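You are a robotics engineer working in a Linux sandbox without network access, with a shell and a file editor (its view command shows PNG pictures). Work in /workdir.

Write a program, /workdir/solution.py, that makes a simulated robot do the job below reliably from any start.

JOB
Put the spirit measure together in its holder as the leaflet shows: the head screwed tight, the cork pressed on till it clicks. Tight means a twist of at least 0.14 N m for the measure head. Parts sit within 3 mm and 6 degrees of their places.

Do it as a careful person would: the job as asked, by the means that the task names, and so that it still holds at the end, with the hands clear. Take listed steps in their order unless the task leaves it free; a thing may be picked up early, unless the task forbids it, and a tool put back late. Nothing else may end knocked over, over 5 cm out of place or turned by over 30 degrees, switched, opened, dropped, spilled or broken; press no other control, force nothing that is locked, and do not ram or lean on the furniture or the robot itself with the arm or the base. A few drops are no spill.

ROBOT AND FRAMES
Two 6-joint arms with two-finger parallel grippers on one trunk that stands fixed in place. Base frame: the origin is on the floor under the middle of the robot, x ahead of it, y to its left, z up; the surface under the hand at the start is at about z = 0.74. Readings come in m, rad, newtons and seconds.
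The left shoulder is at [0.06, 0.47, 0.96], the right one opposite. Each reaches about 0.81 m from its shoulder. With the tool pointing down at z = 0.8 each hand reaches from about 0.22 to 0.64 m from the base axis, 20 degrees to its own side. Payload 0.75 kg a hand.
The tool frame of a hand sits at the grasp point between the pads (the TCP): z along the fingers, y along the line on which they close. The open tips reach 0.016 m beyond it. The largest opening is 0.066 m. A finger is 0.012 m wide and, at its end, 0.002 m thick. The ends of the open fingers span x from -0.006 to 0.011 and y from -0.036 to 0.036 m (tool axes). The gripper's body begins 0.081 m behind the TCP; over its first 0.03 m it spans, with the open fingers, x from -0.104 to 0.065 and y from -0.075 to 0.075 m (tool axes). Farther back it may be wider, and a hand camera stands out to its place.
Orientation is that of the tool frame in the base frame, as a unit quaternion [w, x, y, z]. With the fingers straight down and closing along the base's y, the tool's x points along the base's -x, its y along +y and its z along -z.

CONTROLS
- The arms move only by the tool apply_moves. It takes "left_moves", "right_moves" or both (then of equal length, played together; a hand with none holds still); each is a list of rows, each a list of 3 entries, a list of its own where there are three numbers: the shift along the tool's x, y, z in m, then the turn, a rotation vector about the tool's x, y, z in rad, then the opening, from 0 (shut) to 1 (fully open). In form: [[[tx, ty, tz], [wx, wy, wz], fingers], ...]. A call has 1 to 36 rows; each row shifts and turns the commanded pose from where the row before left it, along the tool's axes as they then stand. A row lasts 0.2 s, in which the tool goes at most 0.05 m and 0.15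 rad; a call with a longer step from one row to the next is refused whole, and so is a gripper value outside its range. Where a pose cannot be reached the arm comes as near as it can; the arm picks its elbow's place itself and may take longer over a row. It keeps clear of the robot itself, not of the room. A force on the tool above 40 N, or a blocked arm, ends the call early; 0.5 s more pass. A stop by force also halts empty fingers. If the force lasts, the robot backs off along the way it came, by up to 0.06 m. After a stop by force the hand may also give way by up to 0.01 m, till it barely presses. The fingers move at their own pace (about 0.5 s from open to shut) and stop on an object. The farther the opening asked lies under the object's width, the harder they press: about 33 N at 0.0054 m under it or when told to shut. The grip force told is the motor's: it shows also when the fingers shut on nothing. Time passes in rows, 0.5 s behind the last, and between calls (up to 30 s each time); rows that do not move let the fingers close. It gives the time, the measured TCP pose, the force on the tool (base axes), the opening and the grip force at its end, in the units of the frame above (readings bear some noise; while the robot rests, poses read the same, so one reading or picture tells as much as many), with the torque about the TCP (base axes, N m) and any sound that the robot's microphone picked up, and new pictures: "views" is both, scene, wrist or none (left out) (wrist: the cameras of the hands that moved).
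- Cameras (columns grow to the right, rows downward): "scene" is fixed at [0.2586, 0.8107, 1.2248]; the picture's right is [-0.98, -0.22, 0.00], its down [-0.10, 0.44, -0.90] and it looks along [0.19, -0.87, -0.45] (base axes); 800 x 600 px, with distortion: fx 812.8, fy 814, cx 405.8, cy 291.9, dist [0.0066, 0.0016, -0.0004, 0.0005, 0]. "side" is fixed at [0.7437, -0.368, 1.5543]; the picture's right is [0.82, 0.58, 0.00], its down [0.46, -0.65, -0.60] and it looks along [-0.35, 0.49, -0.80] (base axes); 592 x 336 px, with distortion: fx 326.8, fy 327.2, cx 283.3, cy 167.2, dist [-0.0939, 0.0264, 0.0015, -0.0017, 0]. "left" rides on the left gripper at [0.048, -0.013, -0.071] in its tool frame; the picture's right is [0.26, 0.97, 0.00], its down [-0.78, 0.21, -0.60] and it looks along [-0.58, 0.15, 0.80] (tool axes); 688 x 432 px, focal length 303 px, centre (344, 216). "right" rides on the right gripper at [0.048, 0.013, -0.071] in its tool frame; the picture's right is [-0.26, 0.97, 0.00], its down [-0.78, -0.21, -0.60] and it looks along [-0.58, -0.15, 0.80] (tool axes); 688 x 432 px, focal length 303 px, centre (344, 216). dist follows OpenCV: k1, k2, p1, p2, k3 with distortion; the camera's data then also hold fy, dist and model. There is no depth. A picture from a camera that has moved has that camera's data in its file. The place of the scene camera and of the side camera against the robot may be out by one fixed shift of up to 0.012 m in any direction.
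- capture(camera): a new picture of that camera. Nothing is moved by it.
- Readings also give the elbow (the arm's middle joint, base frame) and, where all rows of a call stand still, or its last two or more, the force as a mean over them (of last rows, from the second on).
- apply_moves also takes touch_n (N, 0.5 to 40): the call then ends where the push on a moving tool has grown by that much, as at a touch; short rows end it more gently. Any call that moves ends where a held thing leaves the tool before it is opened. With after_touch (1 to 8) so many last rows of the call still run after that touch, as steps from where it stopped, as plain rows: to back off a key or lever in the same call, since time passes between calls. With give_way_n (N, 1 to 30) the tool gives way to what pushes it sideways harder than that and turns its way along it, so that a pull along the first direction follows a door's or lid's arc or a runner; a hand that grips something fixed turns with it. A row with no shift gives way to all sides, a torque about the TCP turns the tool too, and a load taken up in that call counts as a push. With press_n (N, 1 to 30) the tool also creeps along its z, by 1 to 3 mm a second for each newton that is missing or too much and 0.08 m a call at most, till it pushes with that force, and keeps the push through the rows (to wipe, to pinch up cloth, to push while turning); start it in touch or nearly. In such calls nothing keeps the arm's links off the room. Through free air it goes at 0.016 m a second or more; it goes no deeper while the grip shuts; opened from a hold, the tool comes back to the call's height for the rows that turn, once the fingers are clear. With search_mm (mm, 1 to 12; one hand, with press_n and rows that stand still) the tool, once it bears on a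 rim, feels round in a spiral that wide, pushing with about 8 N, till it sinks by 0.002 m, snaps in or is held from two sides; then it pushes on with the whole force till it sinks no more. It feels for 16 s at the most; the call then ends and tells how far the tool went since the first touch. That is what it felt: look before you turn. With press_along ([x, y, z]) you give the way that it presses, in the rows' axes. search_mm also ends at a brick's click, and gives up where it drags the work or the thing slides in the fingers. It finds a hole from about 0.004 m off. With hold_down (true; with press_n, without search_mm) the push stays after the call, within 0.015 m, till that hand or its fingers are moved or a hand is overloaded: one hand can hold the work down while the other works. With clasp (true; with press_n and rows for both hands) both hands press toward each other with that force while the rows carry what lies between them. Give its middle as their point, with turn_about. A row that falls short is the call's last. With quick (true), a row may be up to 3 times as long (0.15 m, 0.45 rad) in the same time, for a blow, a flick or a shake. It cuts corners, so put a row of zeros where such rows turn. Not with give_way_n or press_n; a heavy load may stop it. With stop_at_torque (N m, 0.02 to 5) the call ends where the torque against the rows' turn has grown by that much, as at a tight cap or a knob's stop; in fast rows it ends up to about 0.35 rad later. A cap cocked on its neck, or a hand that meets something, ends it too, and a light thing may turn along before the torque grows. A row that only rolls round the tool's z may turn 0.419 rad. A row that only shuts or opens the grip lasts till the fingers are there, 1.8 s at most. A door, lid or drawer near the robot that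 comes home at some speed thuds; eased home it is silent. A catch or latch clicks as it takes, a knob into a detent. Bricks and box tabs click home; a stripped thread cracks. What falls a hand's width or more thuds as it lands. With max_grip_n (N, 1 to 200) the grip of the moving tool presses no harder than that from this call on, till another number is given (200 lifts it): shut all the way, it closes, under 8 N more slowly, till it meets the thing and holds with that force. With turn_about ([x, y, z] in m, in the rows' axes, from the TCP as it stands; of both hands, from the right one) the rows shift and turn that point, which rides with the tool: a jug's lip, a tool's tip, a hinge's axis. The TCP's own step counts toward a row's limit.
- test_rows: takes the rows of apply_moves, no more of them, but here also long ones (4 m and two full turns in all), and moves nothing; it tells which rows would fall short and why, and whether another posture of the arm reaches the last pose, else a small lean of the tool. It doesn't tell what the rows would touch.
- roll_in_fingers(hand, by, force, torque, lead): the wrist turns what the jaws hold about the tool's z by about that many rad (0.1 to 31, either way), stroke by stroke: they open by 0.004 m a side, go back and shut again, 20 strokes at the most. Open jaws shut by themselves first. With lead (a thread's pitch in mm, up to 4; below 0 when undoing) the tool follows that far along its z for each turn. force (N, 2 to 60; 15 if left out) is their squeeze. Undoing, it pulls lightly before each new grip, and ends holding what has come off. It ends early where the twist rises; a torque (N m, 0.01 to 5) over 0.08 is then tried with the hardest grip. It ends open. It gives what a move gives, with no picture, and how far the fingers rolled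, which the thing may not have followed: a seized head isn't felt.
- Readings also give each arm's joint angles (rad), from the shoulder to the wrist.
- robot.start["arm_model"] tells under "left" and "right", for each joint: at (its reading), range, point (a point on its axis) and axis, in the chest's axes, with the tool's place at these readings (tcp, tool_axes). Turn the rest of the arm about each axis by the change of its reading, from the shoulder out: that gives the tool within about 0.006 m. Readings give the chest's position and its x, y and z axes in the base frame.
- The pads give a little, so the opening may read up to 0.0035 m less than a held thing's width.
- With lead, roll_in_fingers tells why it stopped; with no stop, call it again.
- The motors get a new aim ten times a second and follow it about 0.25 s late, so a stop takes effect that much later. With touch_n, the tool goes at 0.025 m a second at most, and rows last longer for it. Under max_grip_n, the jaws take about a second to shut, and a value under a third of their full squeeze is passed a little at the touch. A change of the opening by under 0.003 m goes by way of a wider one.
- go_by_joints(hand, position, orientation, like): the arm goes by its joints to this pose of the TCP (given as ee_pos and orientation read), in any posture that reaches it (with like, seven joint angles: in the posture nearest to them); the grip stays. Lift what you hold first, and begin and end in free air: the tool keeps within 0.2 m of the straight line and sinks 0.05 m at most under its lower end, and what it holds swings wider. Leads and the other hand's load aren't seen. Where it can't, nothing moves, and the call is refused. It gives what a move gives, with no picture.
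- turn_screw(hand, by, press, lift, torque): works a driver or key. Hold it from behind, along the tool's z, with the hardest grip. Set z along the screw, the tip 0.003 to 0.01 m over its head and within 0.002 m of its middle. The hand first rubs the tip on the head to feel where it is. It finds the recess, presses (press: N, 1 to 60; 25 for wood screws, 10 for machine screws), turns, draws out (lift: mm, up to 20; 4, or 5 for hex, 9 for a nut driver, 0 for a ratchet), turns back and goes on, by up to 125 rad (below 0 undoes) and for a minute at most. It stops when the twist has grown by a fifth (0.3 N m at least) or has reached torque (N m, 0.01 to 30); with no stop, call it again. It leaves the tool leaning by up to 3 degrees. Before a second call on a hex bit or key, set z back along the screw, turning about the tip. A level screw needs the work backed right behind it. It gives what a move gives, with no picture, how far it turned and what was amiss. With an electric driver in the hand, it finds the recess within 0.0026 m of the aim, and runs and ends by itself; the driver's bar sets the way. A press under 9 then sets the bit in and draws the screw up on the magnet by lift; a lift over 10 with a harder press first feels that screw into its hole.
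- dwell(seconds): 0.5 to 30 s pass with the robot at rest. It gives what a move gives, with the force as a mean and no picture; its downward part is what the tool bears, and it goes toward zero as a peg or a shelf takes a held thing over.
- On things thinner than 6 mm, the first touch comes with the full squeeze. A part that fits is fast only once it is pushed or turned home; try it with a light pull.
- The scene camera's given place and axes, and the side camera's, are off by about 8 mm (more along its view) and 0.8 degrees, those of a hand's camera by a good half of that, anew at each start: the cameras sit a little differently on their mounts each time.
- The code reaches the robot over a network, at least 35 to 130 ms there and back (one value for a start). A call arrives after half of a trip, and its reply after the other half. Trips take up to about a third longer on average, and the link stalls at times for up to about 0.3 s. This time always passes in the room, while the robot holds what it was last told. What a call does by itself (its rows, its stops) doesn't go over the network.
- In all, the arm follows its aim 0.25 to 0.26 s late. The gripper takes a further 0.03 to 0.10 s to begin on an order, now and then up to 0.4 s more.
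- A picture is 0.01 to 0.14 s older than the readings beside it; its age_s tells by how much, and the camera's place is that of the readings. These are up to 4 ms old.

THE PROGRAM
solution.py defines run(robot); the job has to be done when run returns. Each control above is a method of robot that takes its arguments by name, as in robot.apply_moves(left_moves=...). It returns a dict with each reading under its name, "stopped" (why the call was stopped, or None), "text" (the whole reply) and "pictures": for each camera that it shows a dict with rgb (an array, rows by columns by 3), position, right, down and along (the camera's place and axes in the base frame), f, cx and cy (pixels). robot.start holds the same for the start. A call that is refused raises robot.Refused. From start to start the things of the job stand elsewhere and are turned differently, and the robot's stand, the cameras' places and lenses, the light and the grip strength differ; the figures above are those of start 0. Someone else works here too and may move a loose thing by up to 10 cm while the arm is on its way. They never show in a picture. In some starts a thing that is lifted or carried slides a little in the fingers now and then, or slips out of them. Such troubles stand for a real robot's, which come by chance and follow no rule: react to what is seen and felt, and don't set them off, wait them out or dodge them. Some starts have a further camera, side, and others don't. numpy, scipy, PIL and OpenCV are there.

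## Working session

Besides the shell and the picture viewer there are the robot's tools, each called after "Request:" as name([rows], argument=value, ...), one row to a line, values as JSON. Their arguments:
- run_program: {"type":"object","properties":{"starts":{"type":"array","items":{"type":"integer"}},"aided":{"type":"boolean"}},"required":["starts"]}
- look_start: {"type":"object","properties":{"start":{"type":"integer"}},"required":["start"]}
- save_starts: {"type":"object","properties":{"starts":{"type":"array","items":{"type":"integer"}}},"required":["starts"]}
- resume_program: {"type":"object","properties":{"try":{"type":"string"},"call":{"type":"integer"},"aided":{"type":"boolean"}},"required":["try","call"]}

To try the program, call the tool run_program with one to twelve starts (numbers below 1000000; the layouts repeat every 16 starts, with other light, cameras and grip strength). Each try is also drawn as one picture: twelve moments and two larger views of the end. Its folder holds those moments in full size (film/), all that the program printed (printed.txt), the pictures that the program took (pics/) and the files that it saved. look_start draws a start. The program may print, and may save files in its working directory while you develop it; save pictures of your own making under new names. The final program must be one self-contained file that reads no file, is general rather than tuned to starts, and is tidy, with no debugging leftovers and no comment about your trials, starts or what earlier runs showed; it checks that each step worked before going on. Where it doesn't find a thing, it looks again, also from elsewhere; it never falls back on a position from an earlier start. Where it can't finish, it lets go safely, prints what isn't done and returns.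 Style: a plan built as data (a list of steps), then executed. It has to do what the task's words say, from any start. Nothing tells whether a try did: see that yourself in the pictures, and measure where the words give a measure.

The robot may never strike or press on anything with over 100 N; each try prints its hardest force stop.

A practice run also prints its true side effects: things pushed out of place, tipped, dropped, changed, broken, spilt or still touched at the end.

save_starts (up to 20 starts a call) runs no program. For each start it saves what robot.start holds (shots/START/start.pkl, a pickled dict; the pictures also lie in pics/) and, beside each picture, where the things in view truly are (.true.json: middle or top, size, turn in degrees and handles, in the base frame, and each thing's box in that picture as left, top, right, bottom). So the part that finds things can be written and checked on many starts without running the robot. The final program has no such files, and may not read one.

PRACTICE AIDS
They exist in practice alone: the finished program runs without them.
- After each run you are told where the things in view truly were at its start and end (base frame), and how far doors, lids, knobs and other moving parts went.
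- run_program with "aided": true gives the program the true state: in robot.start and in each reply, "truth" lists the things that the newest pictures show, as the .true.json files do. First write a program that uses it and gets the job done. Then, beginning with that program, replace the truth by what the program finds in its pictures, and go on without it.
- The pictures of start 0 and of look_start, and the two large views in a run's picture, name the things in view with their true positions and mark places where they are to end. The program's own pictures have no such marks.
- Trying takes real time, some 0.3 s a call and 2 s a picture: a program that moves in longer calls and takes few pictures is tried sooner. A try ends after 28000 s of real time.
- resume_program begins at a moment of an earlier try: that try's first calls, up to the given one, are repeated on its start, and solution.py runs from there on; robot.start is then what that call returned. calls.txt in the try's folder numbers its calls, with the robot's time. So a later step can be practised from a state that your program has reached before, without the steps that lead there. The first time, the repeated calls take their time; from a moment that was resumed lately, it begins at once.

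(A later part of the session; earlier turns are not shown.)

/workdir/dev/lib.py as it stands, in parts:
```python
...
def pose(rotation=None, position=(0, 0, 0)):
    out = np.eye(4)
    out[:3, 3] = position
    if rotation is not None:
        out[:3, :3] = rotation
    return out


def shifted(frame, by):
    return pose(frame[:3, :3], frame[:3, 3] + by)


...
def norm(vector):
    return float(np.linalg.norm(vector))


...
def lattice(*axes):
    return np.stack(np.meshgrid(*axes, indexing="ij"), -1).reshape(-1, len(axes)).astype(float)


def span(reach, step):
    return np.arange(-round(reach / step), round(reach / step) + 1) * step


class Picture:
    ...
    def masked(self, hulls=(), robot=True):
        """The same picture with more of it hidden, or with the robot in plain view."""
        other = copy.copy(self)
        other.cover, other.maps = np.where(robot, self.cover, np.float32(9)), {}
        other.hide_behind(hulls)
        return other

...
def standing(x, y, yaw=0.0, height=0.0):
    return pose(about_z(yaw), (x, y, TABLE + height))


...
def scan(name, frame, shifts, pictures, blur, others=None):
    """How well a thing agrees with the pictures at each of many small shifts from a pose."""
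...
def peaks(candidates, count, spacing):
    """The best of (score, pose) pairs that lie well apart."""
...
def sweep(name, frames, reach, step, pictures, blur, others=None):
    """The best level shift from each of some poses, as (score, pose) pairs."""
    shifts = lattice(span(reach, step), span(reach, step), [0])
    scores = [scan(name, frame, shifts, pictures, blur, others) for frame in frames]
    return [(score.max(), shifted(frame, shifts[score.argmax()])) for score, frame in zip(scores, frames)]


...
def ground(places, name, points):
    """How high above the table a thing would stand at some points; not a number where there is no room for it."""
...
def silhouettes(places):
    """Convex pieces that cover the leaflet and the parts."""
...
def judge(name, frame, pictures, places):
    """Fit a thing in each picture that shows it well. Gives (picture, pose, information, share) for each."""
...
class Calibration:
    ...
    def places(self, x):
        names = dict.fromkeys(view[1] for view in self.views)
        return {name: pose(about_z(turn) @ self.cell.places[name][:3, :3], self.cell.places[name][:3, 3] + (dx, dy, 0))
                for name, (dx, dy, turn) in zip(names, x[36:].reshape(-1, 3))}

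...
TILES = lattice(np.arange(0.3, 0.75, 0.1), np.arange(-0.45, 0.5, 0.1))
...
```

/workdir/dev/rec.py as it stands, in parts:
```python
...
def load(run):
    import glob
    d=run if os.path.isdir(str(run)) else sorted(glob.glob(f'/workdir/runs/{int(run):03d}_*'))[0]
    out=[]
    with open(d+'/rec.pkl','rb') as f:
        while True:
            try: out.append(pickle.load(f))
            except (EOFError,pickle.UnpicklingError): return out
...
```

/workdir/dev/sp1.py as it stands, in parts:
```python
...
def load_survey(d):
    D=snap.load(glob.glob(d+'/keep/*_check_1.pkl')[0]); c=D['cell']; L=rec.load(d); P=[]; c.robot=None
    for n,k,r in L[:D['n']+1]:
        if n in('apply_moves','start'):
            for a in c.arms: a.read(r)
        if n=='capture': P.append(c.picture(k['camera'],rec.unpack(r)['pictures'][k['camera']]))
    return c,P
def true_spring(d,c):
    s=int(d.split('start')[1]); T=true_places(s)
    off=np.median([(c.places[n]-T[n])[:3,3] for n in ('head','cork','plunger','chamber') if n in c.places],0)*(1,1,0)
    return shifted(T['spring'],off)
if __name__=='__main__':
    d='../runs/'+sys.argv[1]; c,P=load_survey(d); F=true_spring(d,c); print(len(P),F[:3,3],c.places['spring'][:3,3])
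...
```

View /workdir/pics/a.png

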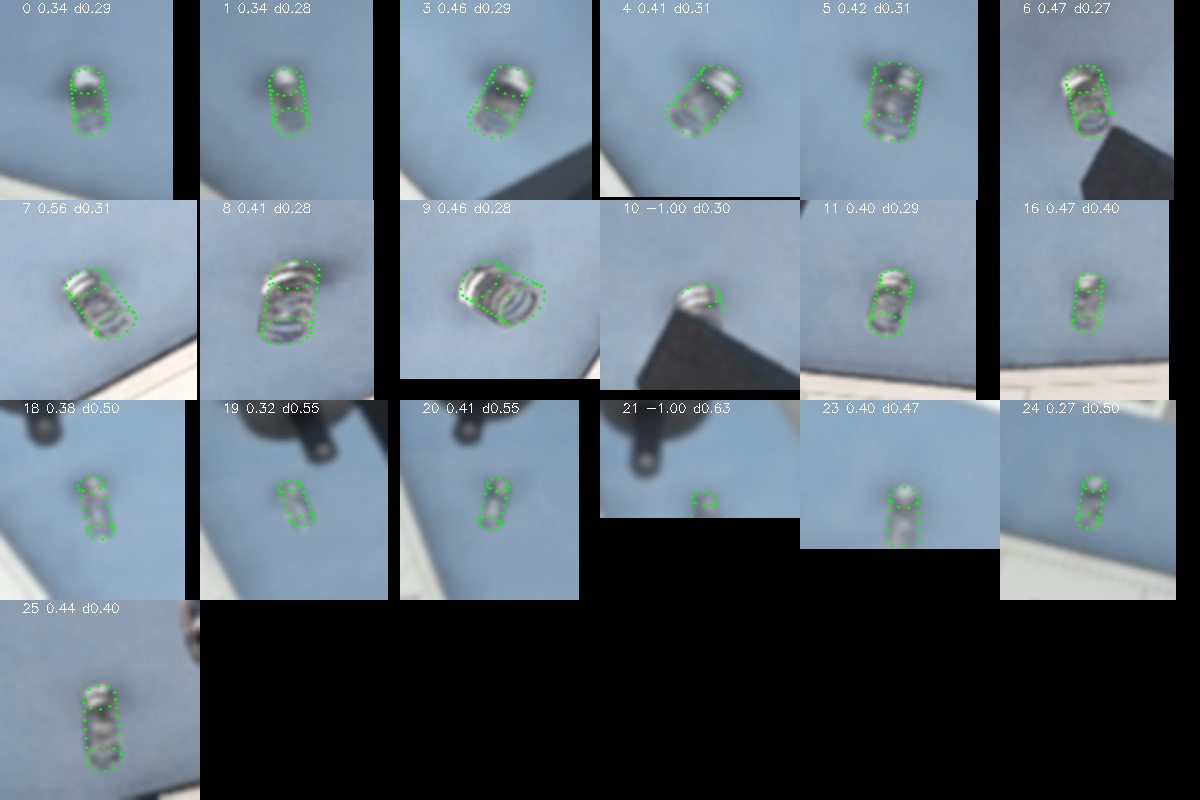

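```bash
cd /workdir/dev; ls -d ../runs/02[0-4]_*/keep/*_check_1.pkl | wc -l; cat > sp2.py <<'E'
from sp1 import *
import lib
def cands(name,rests,centres,pictures,places,K=12):
    others={o:f for o,f in places.items() if o!=name}
    views=[p.masked(silhouettes(others)) for p in pictures]; step=0.0025
    found,shifts=[],lattice(span(0.05,step),span(0.05,step),[0])
    for centre in centres:
        shifts[:,2]=ground(others,name,shifts+(*centre,0)); free=shifts[shifts[:,2]==0]
        if len(free):
          for rest in rests:
            frame=standing(*centre)@rest; sc=scan(name,frame,free,views,2.0); found.append((sc.max(),shifted(frame,free[sc.argmax()])))
    out=[]
    for frame in peaks(found,K,0.02):
        s0,frame=max(sweep(name,[frame],0.008,0.002,views,2.0),key=lambda p:p[0]); v=judge(name,frame,pictures,others)
        out.append((s0,sum(x[3] for x in v)/(len(v)+.3),len(v),frame))
    return out
if __name__=='__main__':
  for d in sys.argv[1:]:
    c,P=load_survey(d); F=true_spring(d,c); n=len(P) if '37' not in d else 21; line=d[8:]
    for tag,Q in (('S',P[12:n]),('A',P[:n])):
        t=time.process_time(); R=cands('spring',[pose()],TILES,Q,c.places)
        tr=[i for i,r in enumerate(R) if norm((r[3]-F)[:2,3])<.012]; fa=[r for i,r in enumerate(R) if i not in tr]
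        line+=f' | {tag} '+(f'rank {tr[0]} scan {R[tr[0]][0]:.2f} judge {R[tr[0]][1]:.2f} n{R[tr[0]][2]}' if tr else 'MISSED')+f' false {max(r[0] for r in fa):.2f} {max(r[1] for r in fa):.2f} {time.process_time()-t:.0f}s'
    print(line,flush=True)
E
(ls -d ../runs/02[1-4]_*/keep/*_check_1.pkl | sed 's#/keep.*##' | xargs -n 6 -P 2 env OMP_NUM_THREADS=1 timeout 500 python sp2.py) 2>&1 | sort
```

```text
28
                     ~~~~~~^^^
                     ~~~~~~^^^
                     ~~~~~~^^^
        ~~~~~~~~~~~^^^
        ~~~~~~~~~~~^^^
        ~~~~~~~~~~~^^^
    ^^^^^^^^^^
    ^^^^^^^^^^
    ^^^^^^^^^^
    c,P=load_survey(d); F=true_spring(d,c); n=len(P) if '37' not in d else 21; line=d[8:]
    c,P=load_survey(d); F=true_spring(d,c); n=len(P) if '37' not in d else 21; line=d[8:]
    c,P=load_survey(d); F=true_spring(d,c); n=len(P) if '37' not in d else 21; line=d[8:]
    for a in c.arms: a.read(r)
    for a in c.arms: a.read(r)
    for a in c.arms: a.read(r)
    self.heard += str(reply.get("heard", ""))
    self.heard += str(reply.get("heard", ""))
    self.heard += str(reply.get("heard", ""))
  File "/workdir/dev/lib.py", line 188, in read
  File "/workdir/dev/lib.py", line 188, in read
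  File "/workdir/dev/lib.py", line 188, in read
  File "/workdir/dev/sp1.py", line 7, in load_survey
  File "/workdir/dev/sp1.py", line 7, in load_survey
  File "/workdir/dev/sp1.py", line 7, in load_survey
  File "/workdir/dev/sp2.py", line 19, in <module>
  File "/workdir/dev/sp2.py", line 19, in <module>
  File "/workdir/dev/sp2.py", line 19, in <module>
024_start25 | S rank 0 scan 0.08 judge 0.40 n2 false 0.07 0.19 1s | A rank 1 scan 0.09 judge 0.40 n6 false 0.11 0.25 3s
024_start27 | S rank 0 scan 0.09 judge 0.39 n4 false 0.11 0.16 2s | A rank 0 scan 0.11 judge 0.43 n9 false 0.14 0.17 3s
024_start29 | S rank 1 scan 0.11 judge 0.31 n4 false 0.11 0.18 2s | A rank 1 scan 0.11 judge 0.38 n7 false 0.11 0.18 3s
024_start30 | S rank 0 scan 0.13 judge 0.44 n5 false 0.11 0.18 2s | A rank 0 scan 0.18 judge 0.46 n17 false 0.11 0.19 3s
024_start31 | S rank 1 scan 0.15 judge 0.45 n7 false 0.16 0.26 2s | A rank 0 scan 0.17 judge 0.48 n13 false 0.15 0.23 3s
024_start37 | S rank 2 scan 0.09 judge 0.37 n4 false 0.12 0.26 1s | A rank 0 scan 0.18 judge 0.41 n14 false 0.13 0.24 3s
AttributeError: 'Arm' object has no attribute 'heard'. Did you mean: 'held'?
AttributeError: 'Arm' object has no attribute 'heard'. Did you mean: 'held'?
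AttributeError: 'Arm' object has no attribute 'heard'. Did you mean: 'held'?
Traceback (most recent call last):
Traceback (most recent call last):
Traceback (most recent call last):
```

```bash
cd /workdir/dev; python - <<'E'
import rec,numpy as np
for s in (17,20,22,24,25,30):
    L=rec.load(f'../runs/024_start{s}'); T={}
    for n,k,r in L:
        if isinstance(r,dict) and r.get('truth'):
            for t in (r['truth'] if not isinstance(r['truth'],dict) else r['truth']['things']): T[t['name'].split()[-1]]=t
    print(s,' '.join(f"{n[:3]} {T[n]['centre']} y{T[n]['yaw']:.0f} t{T[n]['tilt']}" for n in ('body','spring','plunger','seal','chamber','head','cork') if n in T))
E
grep -n -E "SEATED|SCREW|turn|regrip" ../runs/024_start30/log.txt | cut -c1-170 | awk '/SCREWED/{print;exit} {a[NR]=$0} /SEATED|SCREW /{print}' ; grep -B22 SCREWED ../runs/024_start30/log.txt | cut -c1-200; cat ../runs/024_start30/printed.txt | tail -20 | cut -c1-600
```

```text
17 bod [0.53, 0.03, 0.795] y90 t0 spr [0.53, 0.03, 0.805] y151 t0 plu [0.53, 0.029, 0.825] y50 t0 sea [0.53, 0.03, 0.796] y178 t0 cha [0.53, 0.031, 0.817] y-113 t0 hea [0.53, 0.03, 0.854] y-76 t0 cor [0.53, 0.03, 0.866] y179 t0
20 bod [0.48, -0.071, 0.795] y-90 t0 spr [0.48, -0.071, 0.805] y167 t0 plu [0.48, -0.071, 0.825] y4 t0 sea [0.481, -0.071, 0.796] y-62 t0 cha [0.48, -0.07, 0.817] y38 t0 hea [0.48, -0.071, 0.854] y-175 t0 cor [0.48, -0.071, 0.866] y-167 t0
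22 bod [0.475, -0.02, 0.796] y-90 t7 spr [0.474, -0.02, 0.806] y0 t7 plu [0.471, -0.02, 0.825] y-16 t7 sea [0.476, -0.02, 0.797] y-150 t7 cha [0.473, -0.02, 0.818] y88 t7 hea [0.468, -0.02, 0.855] y178 t7 cor [0.467, -0.02, 0.866] y145 t7
24 bod [0.48, 0.08, 0.795] y-90 t0 spr [0.481, 0.08, 0.805] y-40 t0 plu [0.481, 0.079, 0.825] y7 t0 sea [0.48, 0.079, 0.796] y-94 t0 cha [0.48, 0.079, 0.817] y97 t0 hea [0.48, 0.08, 0.854] y49 t0 cor [0.48, 0.08, 0.866] y-163 t0
25 bod [0.48, 0.03, 0.795] y90 t0 spr [0.481, 0.029, 0.805] y-159 t0 plu [0.481, 0.029, 0.825] y90 t0 sea [0.48, 0.029, 0.796] y-94 t0 cha [0.481, 0.03, 0.817] y53 t0 hea [0.48, 0.03, 0.854] y66 t0 cor [0.48, 0.03, 0.866] y-128 t0
30 bod [0.48, -0.12, 0.795] y-90 t0 spr [0.481, -0.12, 0.805] y-36 t0 plu [0.481, -0.119, 0.825] y145 t0 sea [0.48, -0.12, 0.796] y-72 t0 cha [0.48, -0.12, 0.817] y60 t0 hea [0.48, -0.12, 0.855] y-148 t0 cor [0.48, -0.12, 0.866] y140 t0
51:SEATED (array([ 0.1,  1.5, -0. ]), 0.02)
70:SEATED None
88:SEATED (array([0. , 0.1, 2.4]), 0.01)
107:SEATED (array([-0.2,  0.4, -0.2]), 0.01)
125:SEATED (array([-0.3,  0.9,  0.1]), 0.01)
143:SEATED (array([-0.2, -0.2, -0.3]), 0.0)
145:SCREW right 96 tilt 0.1 t 567.2
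279:SCREWED True 19.78010632417565 [-0.   0.2 -4.8]
  turn 0.051 18.87 m [-0.34, -0.21, 0.12] f [-6.2 -7.7  3.1] w 0.05 miss [-2.1  1.8  0.3] lead [ 7. 19.  5. -3.  1. 43.] []
  regrip 2 offset [-0.8 -0.4 -2. ] miss [ 0.5  0.1 -2.2] w 0.0495 m -0.04
  turn 0.062 18.93 m [-0.15, 0.32, 0.02] f [6.7 4.7 3.6] w 0.0495 miss [ 0.2 -0.6 -1. ] lead [  1. -18.  14.  -5.  -8.  21.] []
  turn 0.063 18.99 m [-0.19, 0.4, 0.04] f [5.5 3.5 4.4] w 0.0495 miss [-0.2 -0.9 -0.9] lead [  2. -17.  16.  -8.  -9.  20.] []
  turn 0.058 19.05 m [0.01, 0.2, 0.04] f [2.7 2.5 1.4] w 0.0495 miss [-0.  -0.9 -0.9] lead [  2. -13.  13.  -7.  -6.  22.] []
  turn 0.054 19.11 m [-0.1, 0.25, 0.02] f [3.1 2.9 0.1] w 0.0495 miss [-0.1 -1.  -1. ] lead [  2. -15.  21.  -8. -16.  27.] []
  turn 0.060 19.17 m [-0.16, 0.42, 0.06] f [4.2 3.5 6.4] w 0.0495 miss [ 0.1 -1.  -0.8] lead [ 2. -7.  9. -9. -3. 28.] []
  turn 0.064 19.23 m [-0.1, 0.34, 0.01] f [3.4 2.5 3.7] w 0.0495 miss [-0.2 -1.  -0.9] lead [ 3. -7. 13. -9. -8. 24.] []
  turn 0.053 19.28 m [-0.09, 0.4, -0.02] f [3.2 2.8 4.1] w 0.0495 miss [-0.5 -1.  -1. ] lead [  3.  -6.  13. -10.  -7.  31.] []
  turn 0.067 19.35 m [0.11, 0.25, 0.04] f [1.8 2.4 5.9] w 0.0495 miss [-0.6 -1.1 -0.9] lead [  3.  -6.  13. -10.  -7.  25.] []
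  turn 0.056 19.41 m [0.16, -0.13, 0.01] f [-4.3 -4.2  0.2] w 0.0495 miss [-0.7 -0.9 -1.1] lead [  4.  -6.  16. -11. -11.  30.] []
  turn 0.061 19.47 m [0.08, 0.24, 0.05] f [2.9 1.8 5.2] w 0.0495 miss [-1.2 -1.  -0.9] lead [  5.  -5.  15. -13.  -8.  30.] []
  turn 0.055 19.52 m [-0.03, 0.01, 0.02] f [-0.2  0.5  0.5] w 0.0495 miss [-1.3 -0.8 -1.1] lead [  6.  -5.  17. -14. -11.  37.] []
  turn 0.063 19.59 m [-0.1, 0.07, 0.07] f [1.6 0.9 2.5] w 0.0495 miss [-1.4 -0.8 -1. ] lead [  5.  -4.  16. -10.  -9.  31.] []
  turn 0.059 19.65 m [-0.13, 0.11, 0.04] f [1.5 0.4 2. ] w 0.0495 miss [-1.4 -0.6 -1.2] lead [  6.  -2.  16. -12. -10.  33.] []
  turn 0.059 19.70 m [-0.19, 0.1, 0.03] f [1.5 0.8 2.5] w 0.0495 miss [-1.5 -0.4 -1.2] lead [  6.  -1.  16. -12. -11.  34.] []
  turn 0.057 19.76 m [-0.19, 0.1, 0.07] f [-1.5 -1.1  1.7] w 0.0495 miss [-1.7 -0.4 -1.3] lead [  6.  -1.  16. -11. -11.  37.] []
  turn 0.019 19.78 m [0.02, 0.05, 0.67] f [-3.7 -5.1  2.6] w 0.0495 miss [-1.2 -1.2 -1.1] lead [ 2.  0. 15. -4. -9. 71.] []
  turn -0.002 19.78 m [-0.01, 0.1, 0.7] f [-3.6 -3.6  2.5] w 0.0495 miss [-1.3 -1.3 -1. ] lead [ 1.  2. 13. -2. -6. 71.] []
  watch 25 [-0.04  0.22  0.04] own [-0.05 -0.03  0.14]
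  anchors 0/4 100/116 65/110 56/78 | head 0.63 103/136 126/229 moved [-0.   0.2 -4.8] axis [ 0. -0.] size [ 1.1 -0.3]
   TRUE head [0.48, -0.12, 0.855] -148.0 0 err [-2.9  3.  -1.3] body err [-2.9  2.9  0. ] 0
SCREWED True 19.78010632417565 [-0.   0.2 -4.8]
The measure is put together.
t 967.7 cpu 96
```

```bash
cd /workdir/dev; python - <<'E'
import rec,numpy as np
for s in (17,20,22,24,25,30):
    L=rec.load(f'../runs/024_start{s}'); last=None; print(s)
    for n,k,r in L:
        if isinstance(r,dict) and r.get('truth') and n=='capture':
            T={t['name'].split()[-1]:t for t in (r['truth'] if not isinstance(r['truth'],dict) else r['truth']['things'])}
            if 'head' in T and 'body' in T and np.hypot(*(np.subtract(T['head']['centre'],T['body']['centre'])[:2]))<.003 and T['head']['centre'][2]<.861:
                line=' '.join(f"{n[:3]} z{T[n]['centre'][2]} y{T[n]['yaw']:.0f}" for n in ('body','spring','plunger','seal','chamber','head') if n in T)
                if line!=last: print('  ',r.get('time'),line)
                last=line
E
sed -n '/^PROBE/,$p' ../runs/024_start30/log.txt | cut -c1-170 | head -30
```

```text
17
   None bod z0.795 y90 spr z0.805 y153 plu z0.825 y53 sea z0.796 y179 cha z0.817 y-112 hea z0.859 y40
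   None bod z0.795 y90 spr z0.805 y153 plu z0.825 y53 sea z0.796 y178 cha z0.817 y-112 hea z0.859 y40
   None bod z0.795 y89 spr z0.805 y151 plu z0.825 y51 sea z0.796 y178 cha z0.817 y-114 hea z0.854 y-61
   None bod z0.795 y89 spr z0.805 y151 plu z0.825 y51 sea z0.797 y178 cha z0.817 y-114 hea z0.855 y-60
   None bod z0.795 y90 spr z0.805 y152 plu z0.825 y52 sea z0.796 y178 cha z0.817 y-113 hea z0.854 y-60
   None bod z0.795 y89 spr z0.805 y151 plu z0.825 y51 sea z0.796 y178 cha z0.817 y-114 hea z0.854 y-61
   None bod z0.795 y89 spr z0.805 y151 plu z0.825 y51 sea z0.797 y177 cha z0.817 y-114 hea z0.854 y-66
   None bod z0.795 y89 spr z0.805 y151 plu z0.825 y51 sea z0.796 y177 cha z0.817 y-114 hea z0.854 y-69
   None bod z0.795 y89 spr z0.805 y151 plu z0.825 y51 sea z0.797 y177 cha z0.817 y-114 hea z0.855 y-70
   None bod z0.795 y89 spr z0.805 y151 plu z0.825 y51 sea z0.797 y177 cha z0.817 y-115 hea z0.855 y-77
20
   None bod z0.795 y-90 spr z0.805 y165 plu z0.825 y2 sea z0.796 y-60 cha z0.817 y41 hea z0.86 y-60
   None bod z0.795 y-90 spr z0.805 y165 plu z0.825 y1 sea z0.796 y-61 cha z0.817 y41 hea z0.859 y-60
   None bod z0.795 y-91 spr z0.805 y166 plu z0.825 y2 sea z0.796 y-63 cha z0.817 y37 hea z0.854 y-163
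   None bod z0.795 y-90 spr z0.805 y166 plu z0.825 y3 sea z0.796 y-62 cha z0.817 y38 hea z0.854 y-162
   None bod z0.795 y-90 spr z0.805 y167 plu z0.825 y3 sea z0.796 y-62 cha z0.817 y38 hea z0.854 y-162
   None bod z0.796 y-91 spr z0.806 y166 plu z0.826 y2 sea z0.798 y-63 cha z0.818 y38 hea z0.856 y-163
   None bod z0.796 y-91 spr z0.806 y165 plu z0.826 y2 sea z0.797 y-63 cha z0.818 y37 hea z0.855 y-167
   None bod z0.796 y-91 spr z0.806 y165 plu z0.826 y2 sea z0.797 y-63 cha z0.817 y37 hea z0.855 y-173
   None bod z0.796 y-91 spr z0.806 y165 plu z0.826 y2 sea z0.797 y-63 cha z0.818 y37 hea z0.855 y-175
22
   None bod z0.795 y-90 spr z0.805 y-5 plu z0.825 y-20 sea z0.797 y-149 cha z0.817 y89 hea z0.859 y-56
   None bod z0.795 y-90 spr z0.805 y-5 plu z0.825 y-20 sea z0.796 y-149 cha z0.817 y89 hea z0.859 y-56
   None bod z0.795 y-91 spr z0.805 y-2 plu z0.825 y-17 sea z0.796 y-151 cha z0.817 y87 hea z0.854 y-157
   None bod z0.795 y-90 spr z0.805 y-1 plu z0.825 y-16 sea z0.796 y-150 cha z0.817 y88 hea z0.854 y-156
   None bod z0.795 y-91 spr z0.805 y-1 plu z0.825 y-17 sea z0.797 y-151 cha z0.817 y87 hea z0.855 y-157
   None bod z0.795 y-91 spr z0.805 y-2 plu z0.825 y-18 sea z0.796 y-151 cha z0.817 y87 hea z0.854 y-162
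   None bod z0.795 y-91 spr z0.805 y-2 plu z0.825 y-18 sea z0.797 y-151 cha z0.817 y87 hea z0.855 y-168
   None bod z0.795 y-91 spr z0.805 y-2 plu z0.825 y-18 sea z0.796 y-151 cha z0.817 y87 hea z0.854 y-171
   None bod z0.795 y-91 spr z0.805 y-2 plu z0.825 y-18 sea z0.797 y-151 cha z0.817 y86 hea z0.854 y-172
   None bod z0.795 y-91 spr z0.805 y-2 plu z0.825 y-18 sea z0.797 y-152 cha z0.817 y86 hea z0.855 y180
24
   None bod z0.795 y-90 spr z0.805 y-35 plu z0.825 y19 sea z0.797 y-92 cha z0.817 y99 hea z0.86 y170
   None bod z0.795 y-90 spr z0.805 y-35 plu z0.825 y19 sea z0.796 y-92 cha z0.817 y99 hea z0.859 y170
   None bod z0.795 y-91 spr z0.805 y-34 plu z0.825 y19 sea z0.796 y-94 cha z0.817 y96 hea z0.854 y70
   None bod z0.795 y-90 spr z0.805 y-33 plu z0.825 y20 sea z0.796 y-93 cha z0.817 y97 hea z0.854 y71
   None bod z0.795 y-91 spr z0.805 y-33 plu z0.825 y20 sea z0.797 y-94 cha z0.817 y97 hea z0.855 y70
   None bod z0.795 y-91 spr z0.805 y-34 plu z0.825 y19 sea z0.797 y-95 cha z0.817 y96 hea z0.855 y67
   None bod z0.795 y-91 spr z0.805 y-34 plu z0.825 y19 sea z0.796 y-95 cha z0.817 y96 hea z0.854 y61
   None bod z0.795 y-91 spr z0.805 y-34 plu z0.825 y19 sea z0.796 y-95 cha z0.817 y96 hea z0.854 y55
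   None bod z0.795 y-91 spr z0.805 y-34 plu z0.825 y19 sea z0.797 y-95 cha z0.817 y96 hea z0.855 y49
25
   None bod z0.795 y90 spr z0.805 y-157 plu z0.825 y89 sea z0.796 y-93 cha z0.817 y54 hea z0.86 y180
   None bod z0.795 y90 spr z0.805 y-157 plu z0.825 y89 sea z0.796 y-94 cha z0.817 y54 hea z0.859 y180
   None bod z0.795 y90 spr z0.805 y-157 plu z0.825 y91 sea z0.796 y-94 cha z0.817 y53 hea z0.854 y78
   None bod z0.795 y90 spr z0.805 y-157 plu z0.825 y92 sea z0.796 y-94 cha z0.817 y53 hea z0.854 y78
   None bod z0.795 y90 spr z0.805 y-156 plu z0.825 y92 sea z0.796 y-94 cha z0.817 y54 hea z0.854 y78
   None bod z0.795 y89 spr z0.805 y-158 plu z0.825 y91 sea z0.797 y-95 cha z0.817 y53 hea z0.855 y77
   None bod z0.795 y89 spr z0.805 y-158 plu z0.825 y91 sea z0.797 y-95 cha z0.817 y53 hea z0.854 y72
   None bod z0.795 y89 spr z0.805 y-158 plu z0.825 y91 sea z0.797 y-95 cha z0.817 y52 hea z0.855 y67
   None bod z0.795 y89 spr z0.805 y-158 plu z0.825 y91 sea z0.796 y-95 cha z0.817 y53 hea z0.854 y66
   None bod z0.795 y89 spr z0.805 y-158 plu z0.825 y91 sea z0.797 y-95 cha z0.817 y53 hea z0.855 y66
   None bod z0.795 y89 spr z0.805 y-158 plu z0.825 y91 sea z0.797 y-95 cha z0.817 y52 hea z0.855 y65
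30
   None bod z0.795 y-90 spr z0.805 y-32 plu z0.825 y160 sea z0.796 y-71 cha z0.817 y63 hea z0.859 y-95
   None bod z0.795 y-90 spr z0.805 y-36 plu z0.825 y144 sea z0.796 y-73 cha z0.817 y60 hea z0.855 y-148
   None bod z0.795 y-90 spr z0.805 y-36 plu z0.825 y145 sea z0.797 y-72 cha z0.817 y60 hea z0.855 y-148
   None bod z0.795 y-90 spr z0.805 y-36 plu z0.825 y145 sea z0.796 y-72 cha z0.817 y60 hea z0.855 y-148
   None bod z0.796 y-91 spr z0.806 y-36 plu z0.826 y144 sea z0.797 y-73 cha z0.818 y60 hea z0.855 y-148
   None bod z0.796 y-91 spr z0.806 y-37 plu z0.826 y144 sea z0.797 y-73 cha z0.818 y59 hea z0.855 y-149
   None bod z0.795 y-91 spr z0.805 y-37 plu z0.825 y144 sea z0.797 y-73 cha z0.817 y59 hea z0.855 y-149
PROBE
  turn 0.012 0.01 m [0.01, -0.03, 0.08] f [-0.2 -0.1 -0.7] w 0.05 miss [ 0.2 -0.7 -1.9] lead [ -1. -18. -14.  -3.   8.  14.] []
   TRUE head [0.482, -0.12, 0.855] -148.0 1 err [-4.9  2.9 -0.5] body err [-3.9  2.9 -1. ] 1
  turn 0.008 0.02 m [-0.06, 0.27, 0.33] f [4.4 4.5 0.5] w 0.05 miss [ 0.7 -1.4 -2.3] lead [ -4. -18. -10.   1.   3.  21.] []
  turn 0.003 0.02 m [-0.01, 0.06, 0.53] f [1.2 1.6 0.4] w 0.05 miss [ 0.8 -1.4 -2.3] lead [ -5. -19.  -7.   1.  -0.  37.] []
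  turn 0.013 0.04 m [-0.12, 0.23, 0.62] f [4.9 3.9 0.4] w 0.05 miss [ 1.  -1.7 -2.4] lead [ -6. -20.  -4.   4.  -4.  42.] []
  turn 0.019 0.06 m [-0.21, 0.37, 0.59] f [6.6 5.2 0.2] w 0.05 miss [ 1.  -2.  -2.4] lead [ -6. -15. -12.   3.   6.  44.] []
  turn 0.024 0.08 m [-0.18, 0.32, 0.56] f [5.8 4.3 0.3] w 0.05 miss [ 0.9 -2.2 -2.4] lead [ -6. -16.  -8.   2.   3.  40.] []
  turn 0.029 0.11 m [-0.14, 0.35, 0.54] f [ 5.7  5.7 -0.5] w 0.0498 miss [ 0.7 -2.1 -2.4] lead [ -6. -16.  -7.   3.   1.  31.] []
   TRUE head [0.481, -0.119, 0.855] -149.0 1 err [-3.9  1.9 -0.5] body err [-3.9  1.9 -1. ] 1
  turn 0.017 0.13 m [-0.15, 0.32, 0.47] f [5.3 5.1 0.2] w 0.0495 miss [ 0.7 -2.2 -2.4] lead [ -5. -15.  -7.   1.   2.  35.] []
  turn 0.023 0.15 m [-0.15, 0.36, 0.41] f [ 4.6  5.9 -0.3] w 0.0495 miss [ 0.8 -2.3 -2.3] lead [ -5. -15.  -8.  -0.   2.  32.] []
  turn 0.022 0.17 m [-0.18, 0.31, 0.41] f [6.  5.1 1.2] w 0.0493 miss [ 1.  -2.1 -2.1] lead [ -4. -10. -17.  -2.  11.  32.] []
  turn 0.030 0.20 m [0.04, 0.11, 0.24] f [-2.6 -1.8  0.1] w 0.049 miss [ 0.8 -1.5 -1.8] lead [ -4. -10. -16.   0.   9.  22.] []
  turn 0.019 0.22 m [-0.2, 0.39, 0.34] f [4.9 4.6 2. ] w 0.049 miss [ 1.  -1.3 -1.7] lead [ -4.  -9. -15.  -0.   7.  24.] []
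  turn 0.004 0.22 m [0.12, 0.0, 0.53] f [-4.5 -3.3 -0.3] w 0.0488 miss [ 1.2 -1.2 -1.8] lead [ -5.  -7. -18.   2.   8.  38.] []
   TRUE head [0.481, -0.119, 0.855] -149.0 1 err [-3.9  1.9 -0.5] body err [-2.9  1.9  0. ] 1
  turn 0.005 0.23 m [-0.28, 0.31, 0.73] f [ 3.7  2.8 -0.1] w 0.0488 miss [ 1.2 -1.2 -1.9] lead [ -5.  -7. -16.   2.   5.  52.] []
  turn 0.003 0.23 m [-0.18, 0.26, 0.9] f [ 0.1  0.3 -0.4] w 0.0488 miss [ 1.3 -1.2 -1.9] lead [ -4.  -8. -14.   0.   3.  70.] []
  turn 0.021 0.25 m [-0.18, 0.27, 0.88] f [1.4 1.1 0. ] w 0.0488 miss [ 1.3 -1.5 -1.9] lead [ -4.  -9. -11.  -1.  -1.  70.] []
  turn 0.027 0.28 m [-0.17, 0.38, 1.15] f [4.  4.5 0.1] w 0.0488 miss [ 1.4 -2.3 -1.8] lead [-6. -9. -8.  0. -1. 81.] []
  turn 0.031 0.31 m [-0.12, 0.34, 1.19] f [ 3.  3. -1.] w 0.0488 miss [ 1.4 -3.  -1.8] lead [ -7. -10.  -7.   1.  -1.  88.] []
  turn 0.060 0.37 m [-0.11, 0.38, 0.95] f [5.5 5.5 2.5] w 0.0493 miss [ 1.  -3.7 -1.9] lead [-8. -9. -7.  3.  3. 67.] []
   TRUE head [0.481, -0.119, 0.855] -149.0 1 err [-3.9  1.9 -0.5] body err [-2.9  1.9  0. ] 1
  turn 0.043 0.41 m [-0.14, 0.39, 0.87] f [6.5 5.2 2.5] w 0.0495 miss [ 0.8 -4.6 -1.9] lead [-8. -8. -8.  0.  7. 64.] []
  turn 0.036 0.45 m [-0.01, 0.26, 0.9] f [ 3.5  4.2 -1.3] w 0.0495 miss [ 0.9 -5.  -2.1] lead [-9. -7. -8. -1.  8. 68.] []
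```

```bash
cd /workdir; wc -l src/*; cat build.py; cat src/00_head* src/10_geometry* src/20_arm*
```

```text
   37 src/00_head.py
   83 src/10_geometry.py
  190 src/20_arm.py
  255 src/30_vision.py
  122 src/40_shapes.py
  137 src/50_cell.py
  144 src/60_find.py
  152 src/70_calibrate.py
   95 src/75_survey.py
  116 src/80_plan.py
  178 src/82_watch.py
  265 src/85_actions.py
  149 src/87_fasten.py
   57 src/95_job.py
 1980 total
import glob,sys,re
parts=[open(f).read().strip('\n') for f in sorted(glob.glob('/workdir/src/*.py'))]
text='\n\n\n'.join(parts)+'\n'
hooks='''

def log(*a,**k): pass
def notes(r): pass
def audit(*a): pass
def keep(*a,**k): pass
'''
open('/workdir/dev/lib.py','w').write(text+hooks)
if len(sys.argv)>1:
    if sys.argv[1]!='final': text+='\n\n'+open('/workdir/dev/hooks.py').read()+'\n\n'+open(sys.argv[1]).read()
    else: text=''.join(l for l in text.splitlines(True) if not l.rstrip().endswith('#D'))
    open('/workdir/solution.py','w').write(text)
print(len(text.split('\n')),'lines')
"""Assemble the spirit measure in its holder.

The arms first calibrate themselves on the holder, which is screwed to the table.
Every part is found, gripped, lined up and checked by fitting its outline to pictures.
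Lengths are in metres, except in the tables of shapes, which are in millimetres.
"""
import copy
import functools
import itertools
from dataclasses import dataclass

import cv2
import numpy as np
from scipy.optimize import least_squares
from scipy.spatial import cKDTree

MM = 1e-3
TABLE = 0.74
SIDES = ("left", "right")
UP = np.array([0.0, 0.0, 1.0])
TCP = np.zeros(3)


class Trouble(Exception):
    """A step did not work out."""


class BadGrip(Trouble):
    """A part cannot be put in as the hand holds it."""


class Lost(Trouble):
    """A part is not where it should be; `near` is where it was last."""

    def __init__(self, name, near):
        super().__init__(f"the {name} is not where it should be")
        self.name, self.near = name, near
# ---------------------------------------------------------------- geometry

def pose(rotation=None, position=(0, 0, 0)):
    out = np.eye(4)
    out[:3, 3] = position
    if rotation is not None:
        out[:3, :3] = rotation
    return out


def shifted(frame, by):
    return pose(frame[:3, :3], frame[:3, 3] + by)


def inverse(frame):
    return pose(frame[:3, :3].T, -frame[:3, :3].T @ frame[:3, 3])


def apply(frame, points):
    return points @ frame[:3, :3].T + frame[:3, 3]


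def rotation(vector):
    return cv2.Rodrigues(np.array(vector, float))[0]


def rotation_vector(matrix):
    axis = np.array([matrix[2, 1] - matrix[1, 2], matrix[0, 2] - matrix[2, 0], matrix[1, 0] - matrix[0, 1]]) / 2
    sine, cosine = norm(axis), (np.trace(matrix) - 1) / 2
    if sine < 1e-6:
        return axis if cosine > 0 else cv2.Rodrigues(matrix)[0].ravel()
    return axis * np.arctan2(sine, cosine) / sine


def twist(x):
    """The pose given by a shift x[:3] and a rotation vector x[3:6]."""
    return pose(rotation(x[3:6]), x[:3])


def between(a, b, share):
    turn = rotation(share * rotation_vector(a[:3, :3].T @ b[:3, :3]))
    return pose(a[:3, :3] @ turn, a[:3, 3] + share * (b[:3, 3] - a[:3, 3]))


def apart(a, b):
    """The distance and the angle between two poses."""
    return norm(a[:3, 3] - b[:3, 3]), norm(rotation_vector(a[:3, :3].T @ b[:3, :3]))


def about_y(angle):
    c, s = np.cos(angle), np.sin(angle)
    return np.array([[c, 0, s], [0, 1, 0], [-s, 0, c]])


def about_z(angle):
    c, s = np.cos(angle), np.sin(angle)
    return np.array([[c, -s, 0], [s, c, 0], [0, 0, 1]])


def pointing(heading, tilt):
    """The tool's orientation with level jaws, tilted from straight down toward a heading."""
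    return about_z(heading) @ about_y(np.pi - tilt)


def norm(vector):
    return float(np.linalg.norm(vector))


def unit(vectors):
    return vectors / (np.linalg.norm(vectors, axis=-1, keepdims=True) + 1e-12)


def wrap(angle, period=2 * np.pi):
    return (angle + period / 2) % period - period / 2


def bearing(vector):
    return float(np.arctan2(vector[1], vector[0]))


def slopes_of(function, x):
    value = function(x)
    return np.array([function(x + 1e-6 * axis) - value for axis in np.eye(len(x))]).T / 1e-6
# ---------------------------------------------------------------- the arms

UPPER_ARM = np.array([0.05955, 0.0, 0.3])
FOREARM = 0.3
HAND = 0.1997
OPENING = 0.066
LOWEST = np.array([-2.0, -1.2, 0.62, -2.3, 0.3, -2.8])
HIGHEST = np.array([2.0, 1.14, 2.7, 2.3, 2.05, 2.8])
BACKLASH = np.array([2.5, 17.0, 6.5, 2.5, 4.0, 2.5]) * 1e-3
DROOP = np.array([0.0, -16.0, -4.0, 0.0, -4.0, 0.0]) * 1e-3
STIFFNESS = np.array([43.0, 265.0, 227.0, 10.4, 37.0, 10.4])


def links(q):
    """The elbow, the wrist and the tool's pose, from the shoulder, at the joint angles q."""
    upper = about_z(q[0]) @ about_y(q[1])
    fore = upper @ about_y(q[2])
    hand = fore @ about_z(q[3]) @ about_y(q[4]) @ about_z(q[5])
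    elbow = upper @ UPPER_ARM
    wrist = elbow + fore[:, 2] * FOREARM
    return elbow, wrist, pose(hand, wrist + hand[:, 2] * HAND)


def forward(q):
    return links(q)[2]


def backward(tool):
    """The joint angles for a tool pose given from the shoulder; out of reach the elbow is straight."""
    wrist = tool[:3, 3] - tool[:3, 2] * HAND
    upper, crook = norm(UPPER_ARM), np.arctan2(UPPER_ARM[0], UPPER_ARM[2])
    bend = np.arccos(np.clip((wrist @ wrist - upper ** 2 - FOREARM ** 2) / (2 * upper * FOREARM), -1, 1))
    lean = np.arctan2(norm(wrist[:2]), wrist[2]) - np.arctan2(FOREARM * np.sin(bend), upper + FOREARM * np.cos(bend))
    hand = (about_z(bearing(wrist)) @ about_y(lean + bend)).T @ tool[:3, :3]
    return np.array([bearing(wrist), lean - crook, bend + crook, bearing(hand[:, 2]),
                     np.arccos(np.clip(hand[2, 2], -1, 1)), np.arctan2(hand[2, 1], -hand[2, 0])])


def leeway(q):
    """How far, in radians, the joints are inside their comfortable range."""
    return float(min((q - LOWEST).min(), (HIGHEST - q).min()))


class Arm:
    """One arm: where its hand truly is, and moves that make up for the friction in its joints.

    `errors` holds the joints' offsets, the misplacement of the arm's foot and that of its camera.
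    `load` names the part in the hand, and `held` is its pose in the tool's frame.
    """

    def __init__(self, robot, side):
        self.robot, self.side = robot, side
        self.shoulder = np.add(robot.start["chest position"], robot.start["arm_model"][side]["point"][1])
        self.errors = np.zeros(18)
        self.partner = self.view = self.load = self.load_width = self.held = None
        self.heard = ""
        self.read(robot.start)
        self.aim = forward(self.q + DROOP)
        self.jaws = min(self.width, OPENING)
        self.mount = inverse(shifted(self.reading, self.shoulder)) @ camera_pose(robot.start["pictures"][side])

    def read(self, reply):
        self.reply = reply
        self.heard += str(reply.get("heard", ""))
        angles = np.delete(reply[self.side + "_joint angles"], 2) * ([-1, 1, 1, -1, 1, -1] if self.side == "left" else 1)
        self.reading = pose(forward(angles)[:3, :3], reply[self.side + "_ee_pos"] - self.shoulder)
        self.q = backward(self.reading)
        self.width = reply[self.side + "_grip_width"]

    def tool_at(self, q, errors=None):
        errors = self.errors if errors is None else errors
        return shifted(twist(errors[6:12]) @ forward(q + errors[:6]), self.shoulder)

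    def camera_in_tool(self, errors=None):
        return self.mount @ twist((self.errors if errors is None else errors)[12:])

    def camera_at(self, q, errors=None):
        return self.tool_at(q, errors) @ self.camera_in_tool(errors)

    def joints_for(self, tool):
        return backward(inverse(twist(self.errors[6:12])) @ shifted(tool, -self.shoulder)) - self.errors[:6]

    @property
    def tool(self):
        return self.tool_at(self.q)

    @property
    def force(self):
        return np.array(self.reply[self.side + "_contact_force"])

    @property
    def lead(self):
        """How far each joint's command is ahead of it; the joint sticks until that exceeds its backlash."""
        return backward(self.aim) - DROOP - self.q

    def send(self, aims, jaws=None, free=True, **options):
        """Play commanded poses. In free air, what the joints then did tells where the command truly is."""
        self.jaws = self.jaws if jaws is None else float(np.clip(jaws, 0, OPENING))
        rows, before = [], self.q
        for aim in aims:
            start = self.aim
            distance, angle = apart(start, aim)
            count = int(max(distance / 0.045, angle / 0.14)) + 1
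            for k in range(1, count + 1):
                goal = aim if k == count else between(start, aim, k / count)
                step = inverse(self.aim) @ goal
                step = np.round(np.r_[step[:3, 3], rotation_vector(step[:3, :3])], 4)
                rows.append([step[:3].tolist(), step[3:].tolist(), self.jaws / OPENING])
                self.aim = self.aim @ twist(step)
        for k in range(0, len(rows), 36):
            self.read(self.robot.apply_moves(**{self.side + "_moves": rows[k:k + 36]}, **options))
            self.partner.read(self.reply)
            stopped = self.reply["stopped"] or "out of reach" in self.reply["text"]
            if stopped:
                log("STOP", self.side, self.reply["stopped"], [l for l in self.reply["text"].split("\n") if "reach" in l])  #D
                self.aim = forward(self.q + DROOP)
            if self.load:
                self.check_load(stopped)
            if stopped:
                return False
        if free:
            lead, moved = self.lead, self.q - before
            trust = np.clip(moved * np.sign(lead) / 0.02, 0, 1)
            lead = np.clip(lead + trust * (np.sign(lead) * BACKLASH - lead), -BACKLASH, BACKLASH)
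            self.aim = forward(self.q + DROOP + lead)
        return True

    def check_load(self, wait):
        if wait:
            self.read(self.robot.dwell(seconds=1.0))
        if self.width < self.load_width - 0.004:
            name, self.load = self.load, None
            raise Lost(name, self.tool[:3, 3])

    def follow(self, path, **options):
        """Go through joint angles, leading each joint by its friction."""
        aims, q, lead = [], self.q, self.lead
        for goal in path:
            lead = np.where(np.abs(goal - q) > 5e-4, np.sign(goal - q) * BACKLASH, lead)
            aims.append(forward(goal + DROOP + lead))
            q = goal
        return self.send(aims + aims[-1:], **options)

    def slide(self, goal, point, step=0.006, **options):
        """Take a point of the tool straight to a goal. The command only shifts, as that moves the hand most evenly."""
        start, aim, q, aims = apply(self.tool, point), self.aim, self.q, []
        offset = q + np.clip(self.lead, -BACKLASH, BACKLASH) - backward(aim)
        count = int(norm(goal - start) / step) + 1
        for k in range(count):
            for _ in range(40):
                command = backward(aim) + offset
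                rest = np.clip(q, command - BACKLASH, command + BACKLASH)
                miss = start + (goal - start) * (k + 1) / count - apply(self.tool_at(rest), point)
                if norm(miss) < 0.1 * MM:
                    break
                aim = shifted(aim, 0.8 * miss)
            if norm(miss) > 0.003:
                raise Trouble(f"the {self.side} arm does not reach that far")
            aims.append(aim)
            q = rest
        return self.send(aims, **options)

    def creep(self, goal, point, way, within):
        """Bring a point of the tool to a goal in free air, along a way in ever shorter steps, correcting across it."""
        owed = 0.0
        for attempt in range(14):
            here = apply(self.tool, point)
            gap = (goal - here) @ way
            across = goal - here - way * gap
            if abs(gap) < 1.5 * MM and norm(across) < within * (1 + attempt / 14):
                return True
            ahead = min(gap * (0.6 if gap > 0.006 else 0.4), 0.025)
            if owed > 0.014 or not self.slide(here + 0.75 * across + way * ahead, point):
                log("  creep blocked", round(gap * 1e3, 1))  #D
                break
            gone = (apply(self.tool, point) - here) @ way
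            owed = 0.0 if gone > 0.4 * ahead else owed + ahead - gone
        return False

    def pushing(self, aim, point, force):
        """A commanded pose, changed so that a point of the tool pushes with some more force."""
        return forward(backward(aim) + force @ slopes_of(lambda q: apply(forward(q), point), self.q) / STIFFNESS)

    def grip(self, jaws, force=200):
        self.send([self.aim] * 3, jaws=jaws, free=False, max_grip_n=force)

    def release(self, jaws):
        """Open the hand, and stop pushing."""
        self.load, slack = None, forward(self.q + DROOP + np.clip(self.lead, -BACKLASH, BACKLASH))
        self.send([between(self.aim, slack, 0.5), slack, slack], jaws=jaws, free=False, max_grip_n=200)
```

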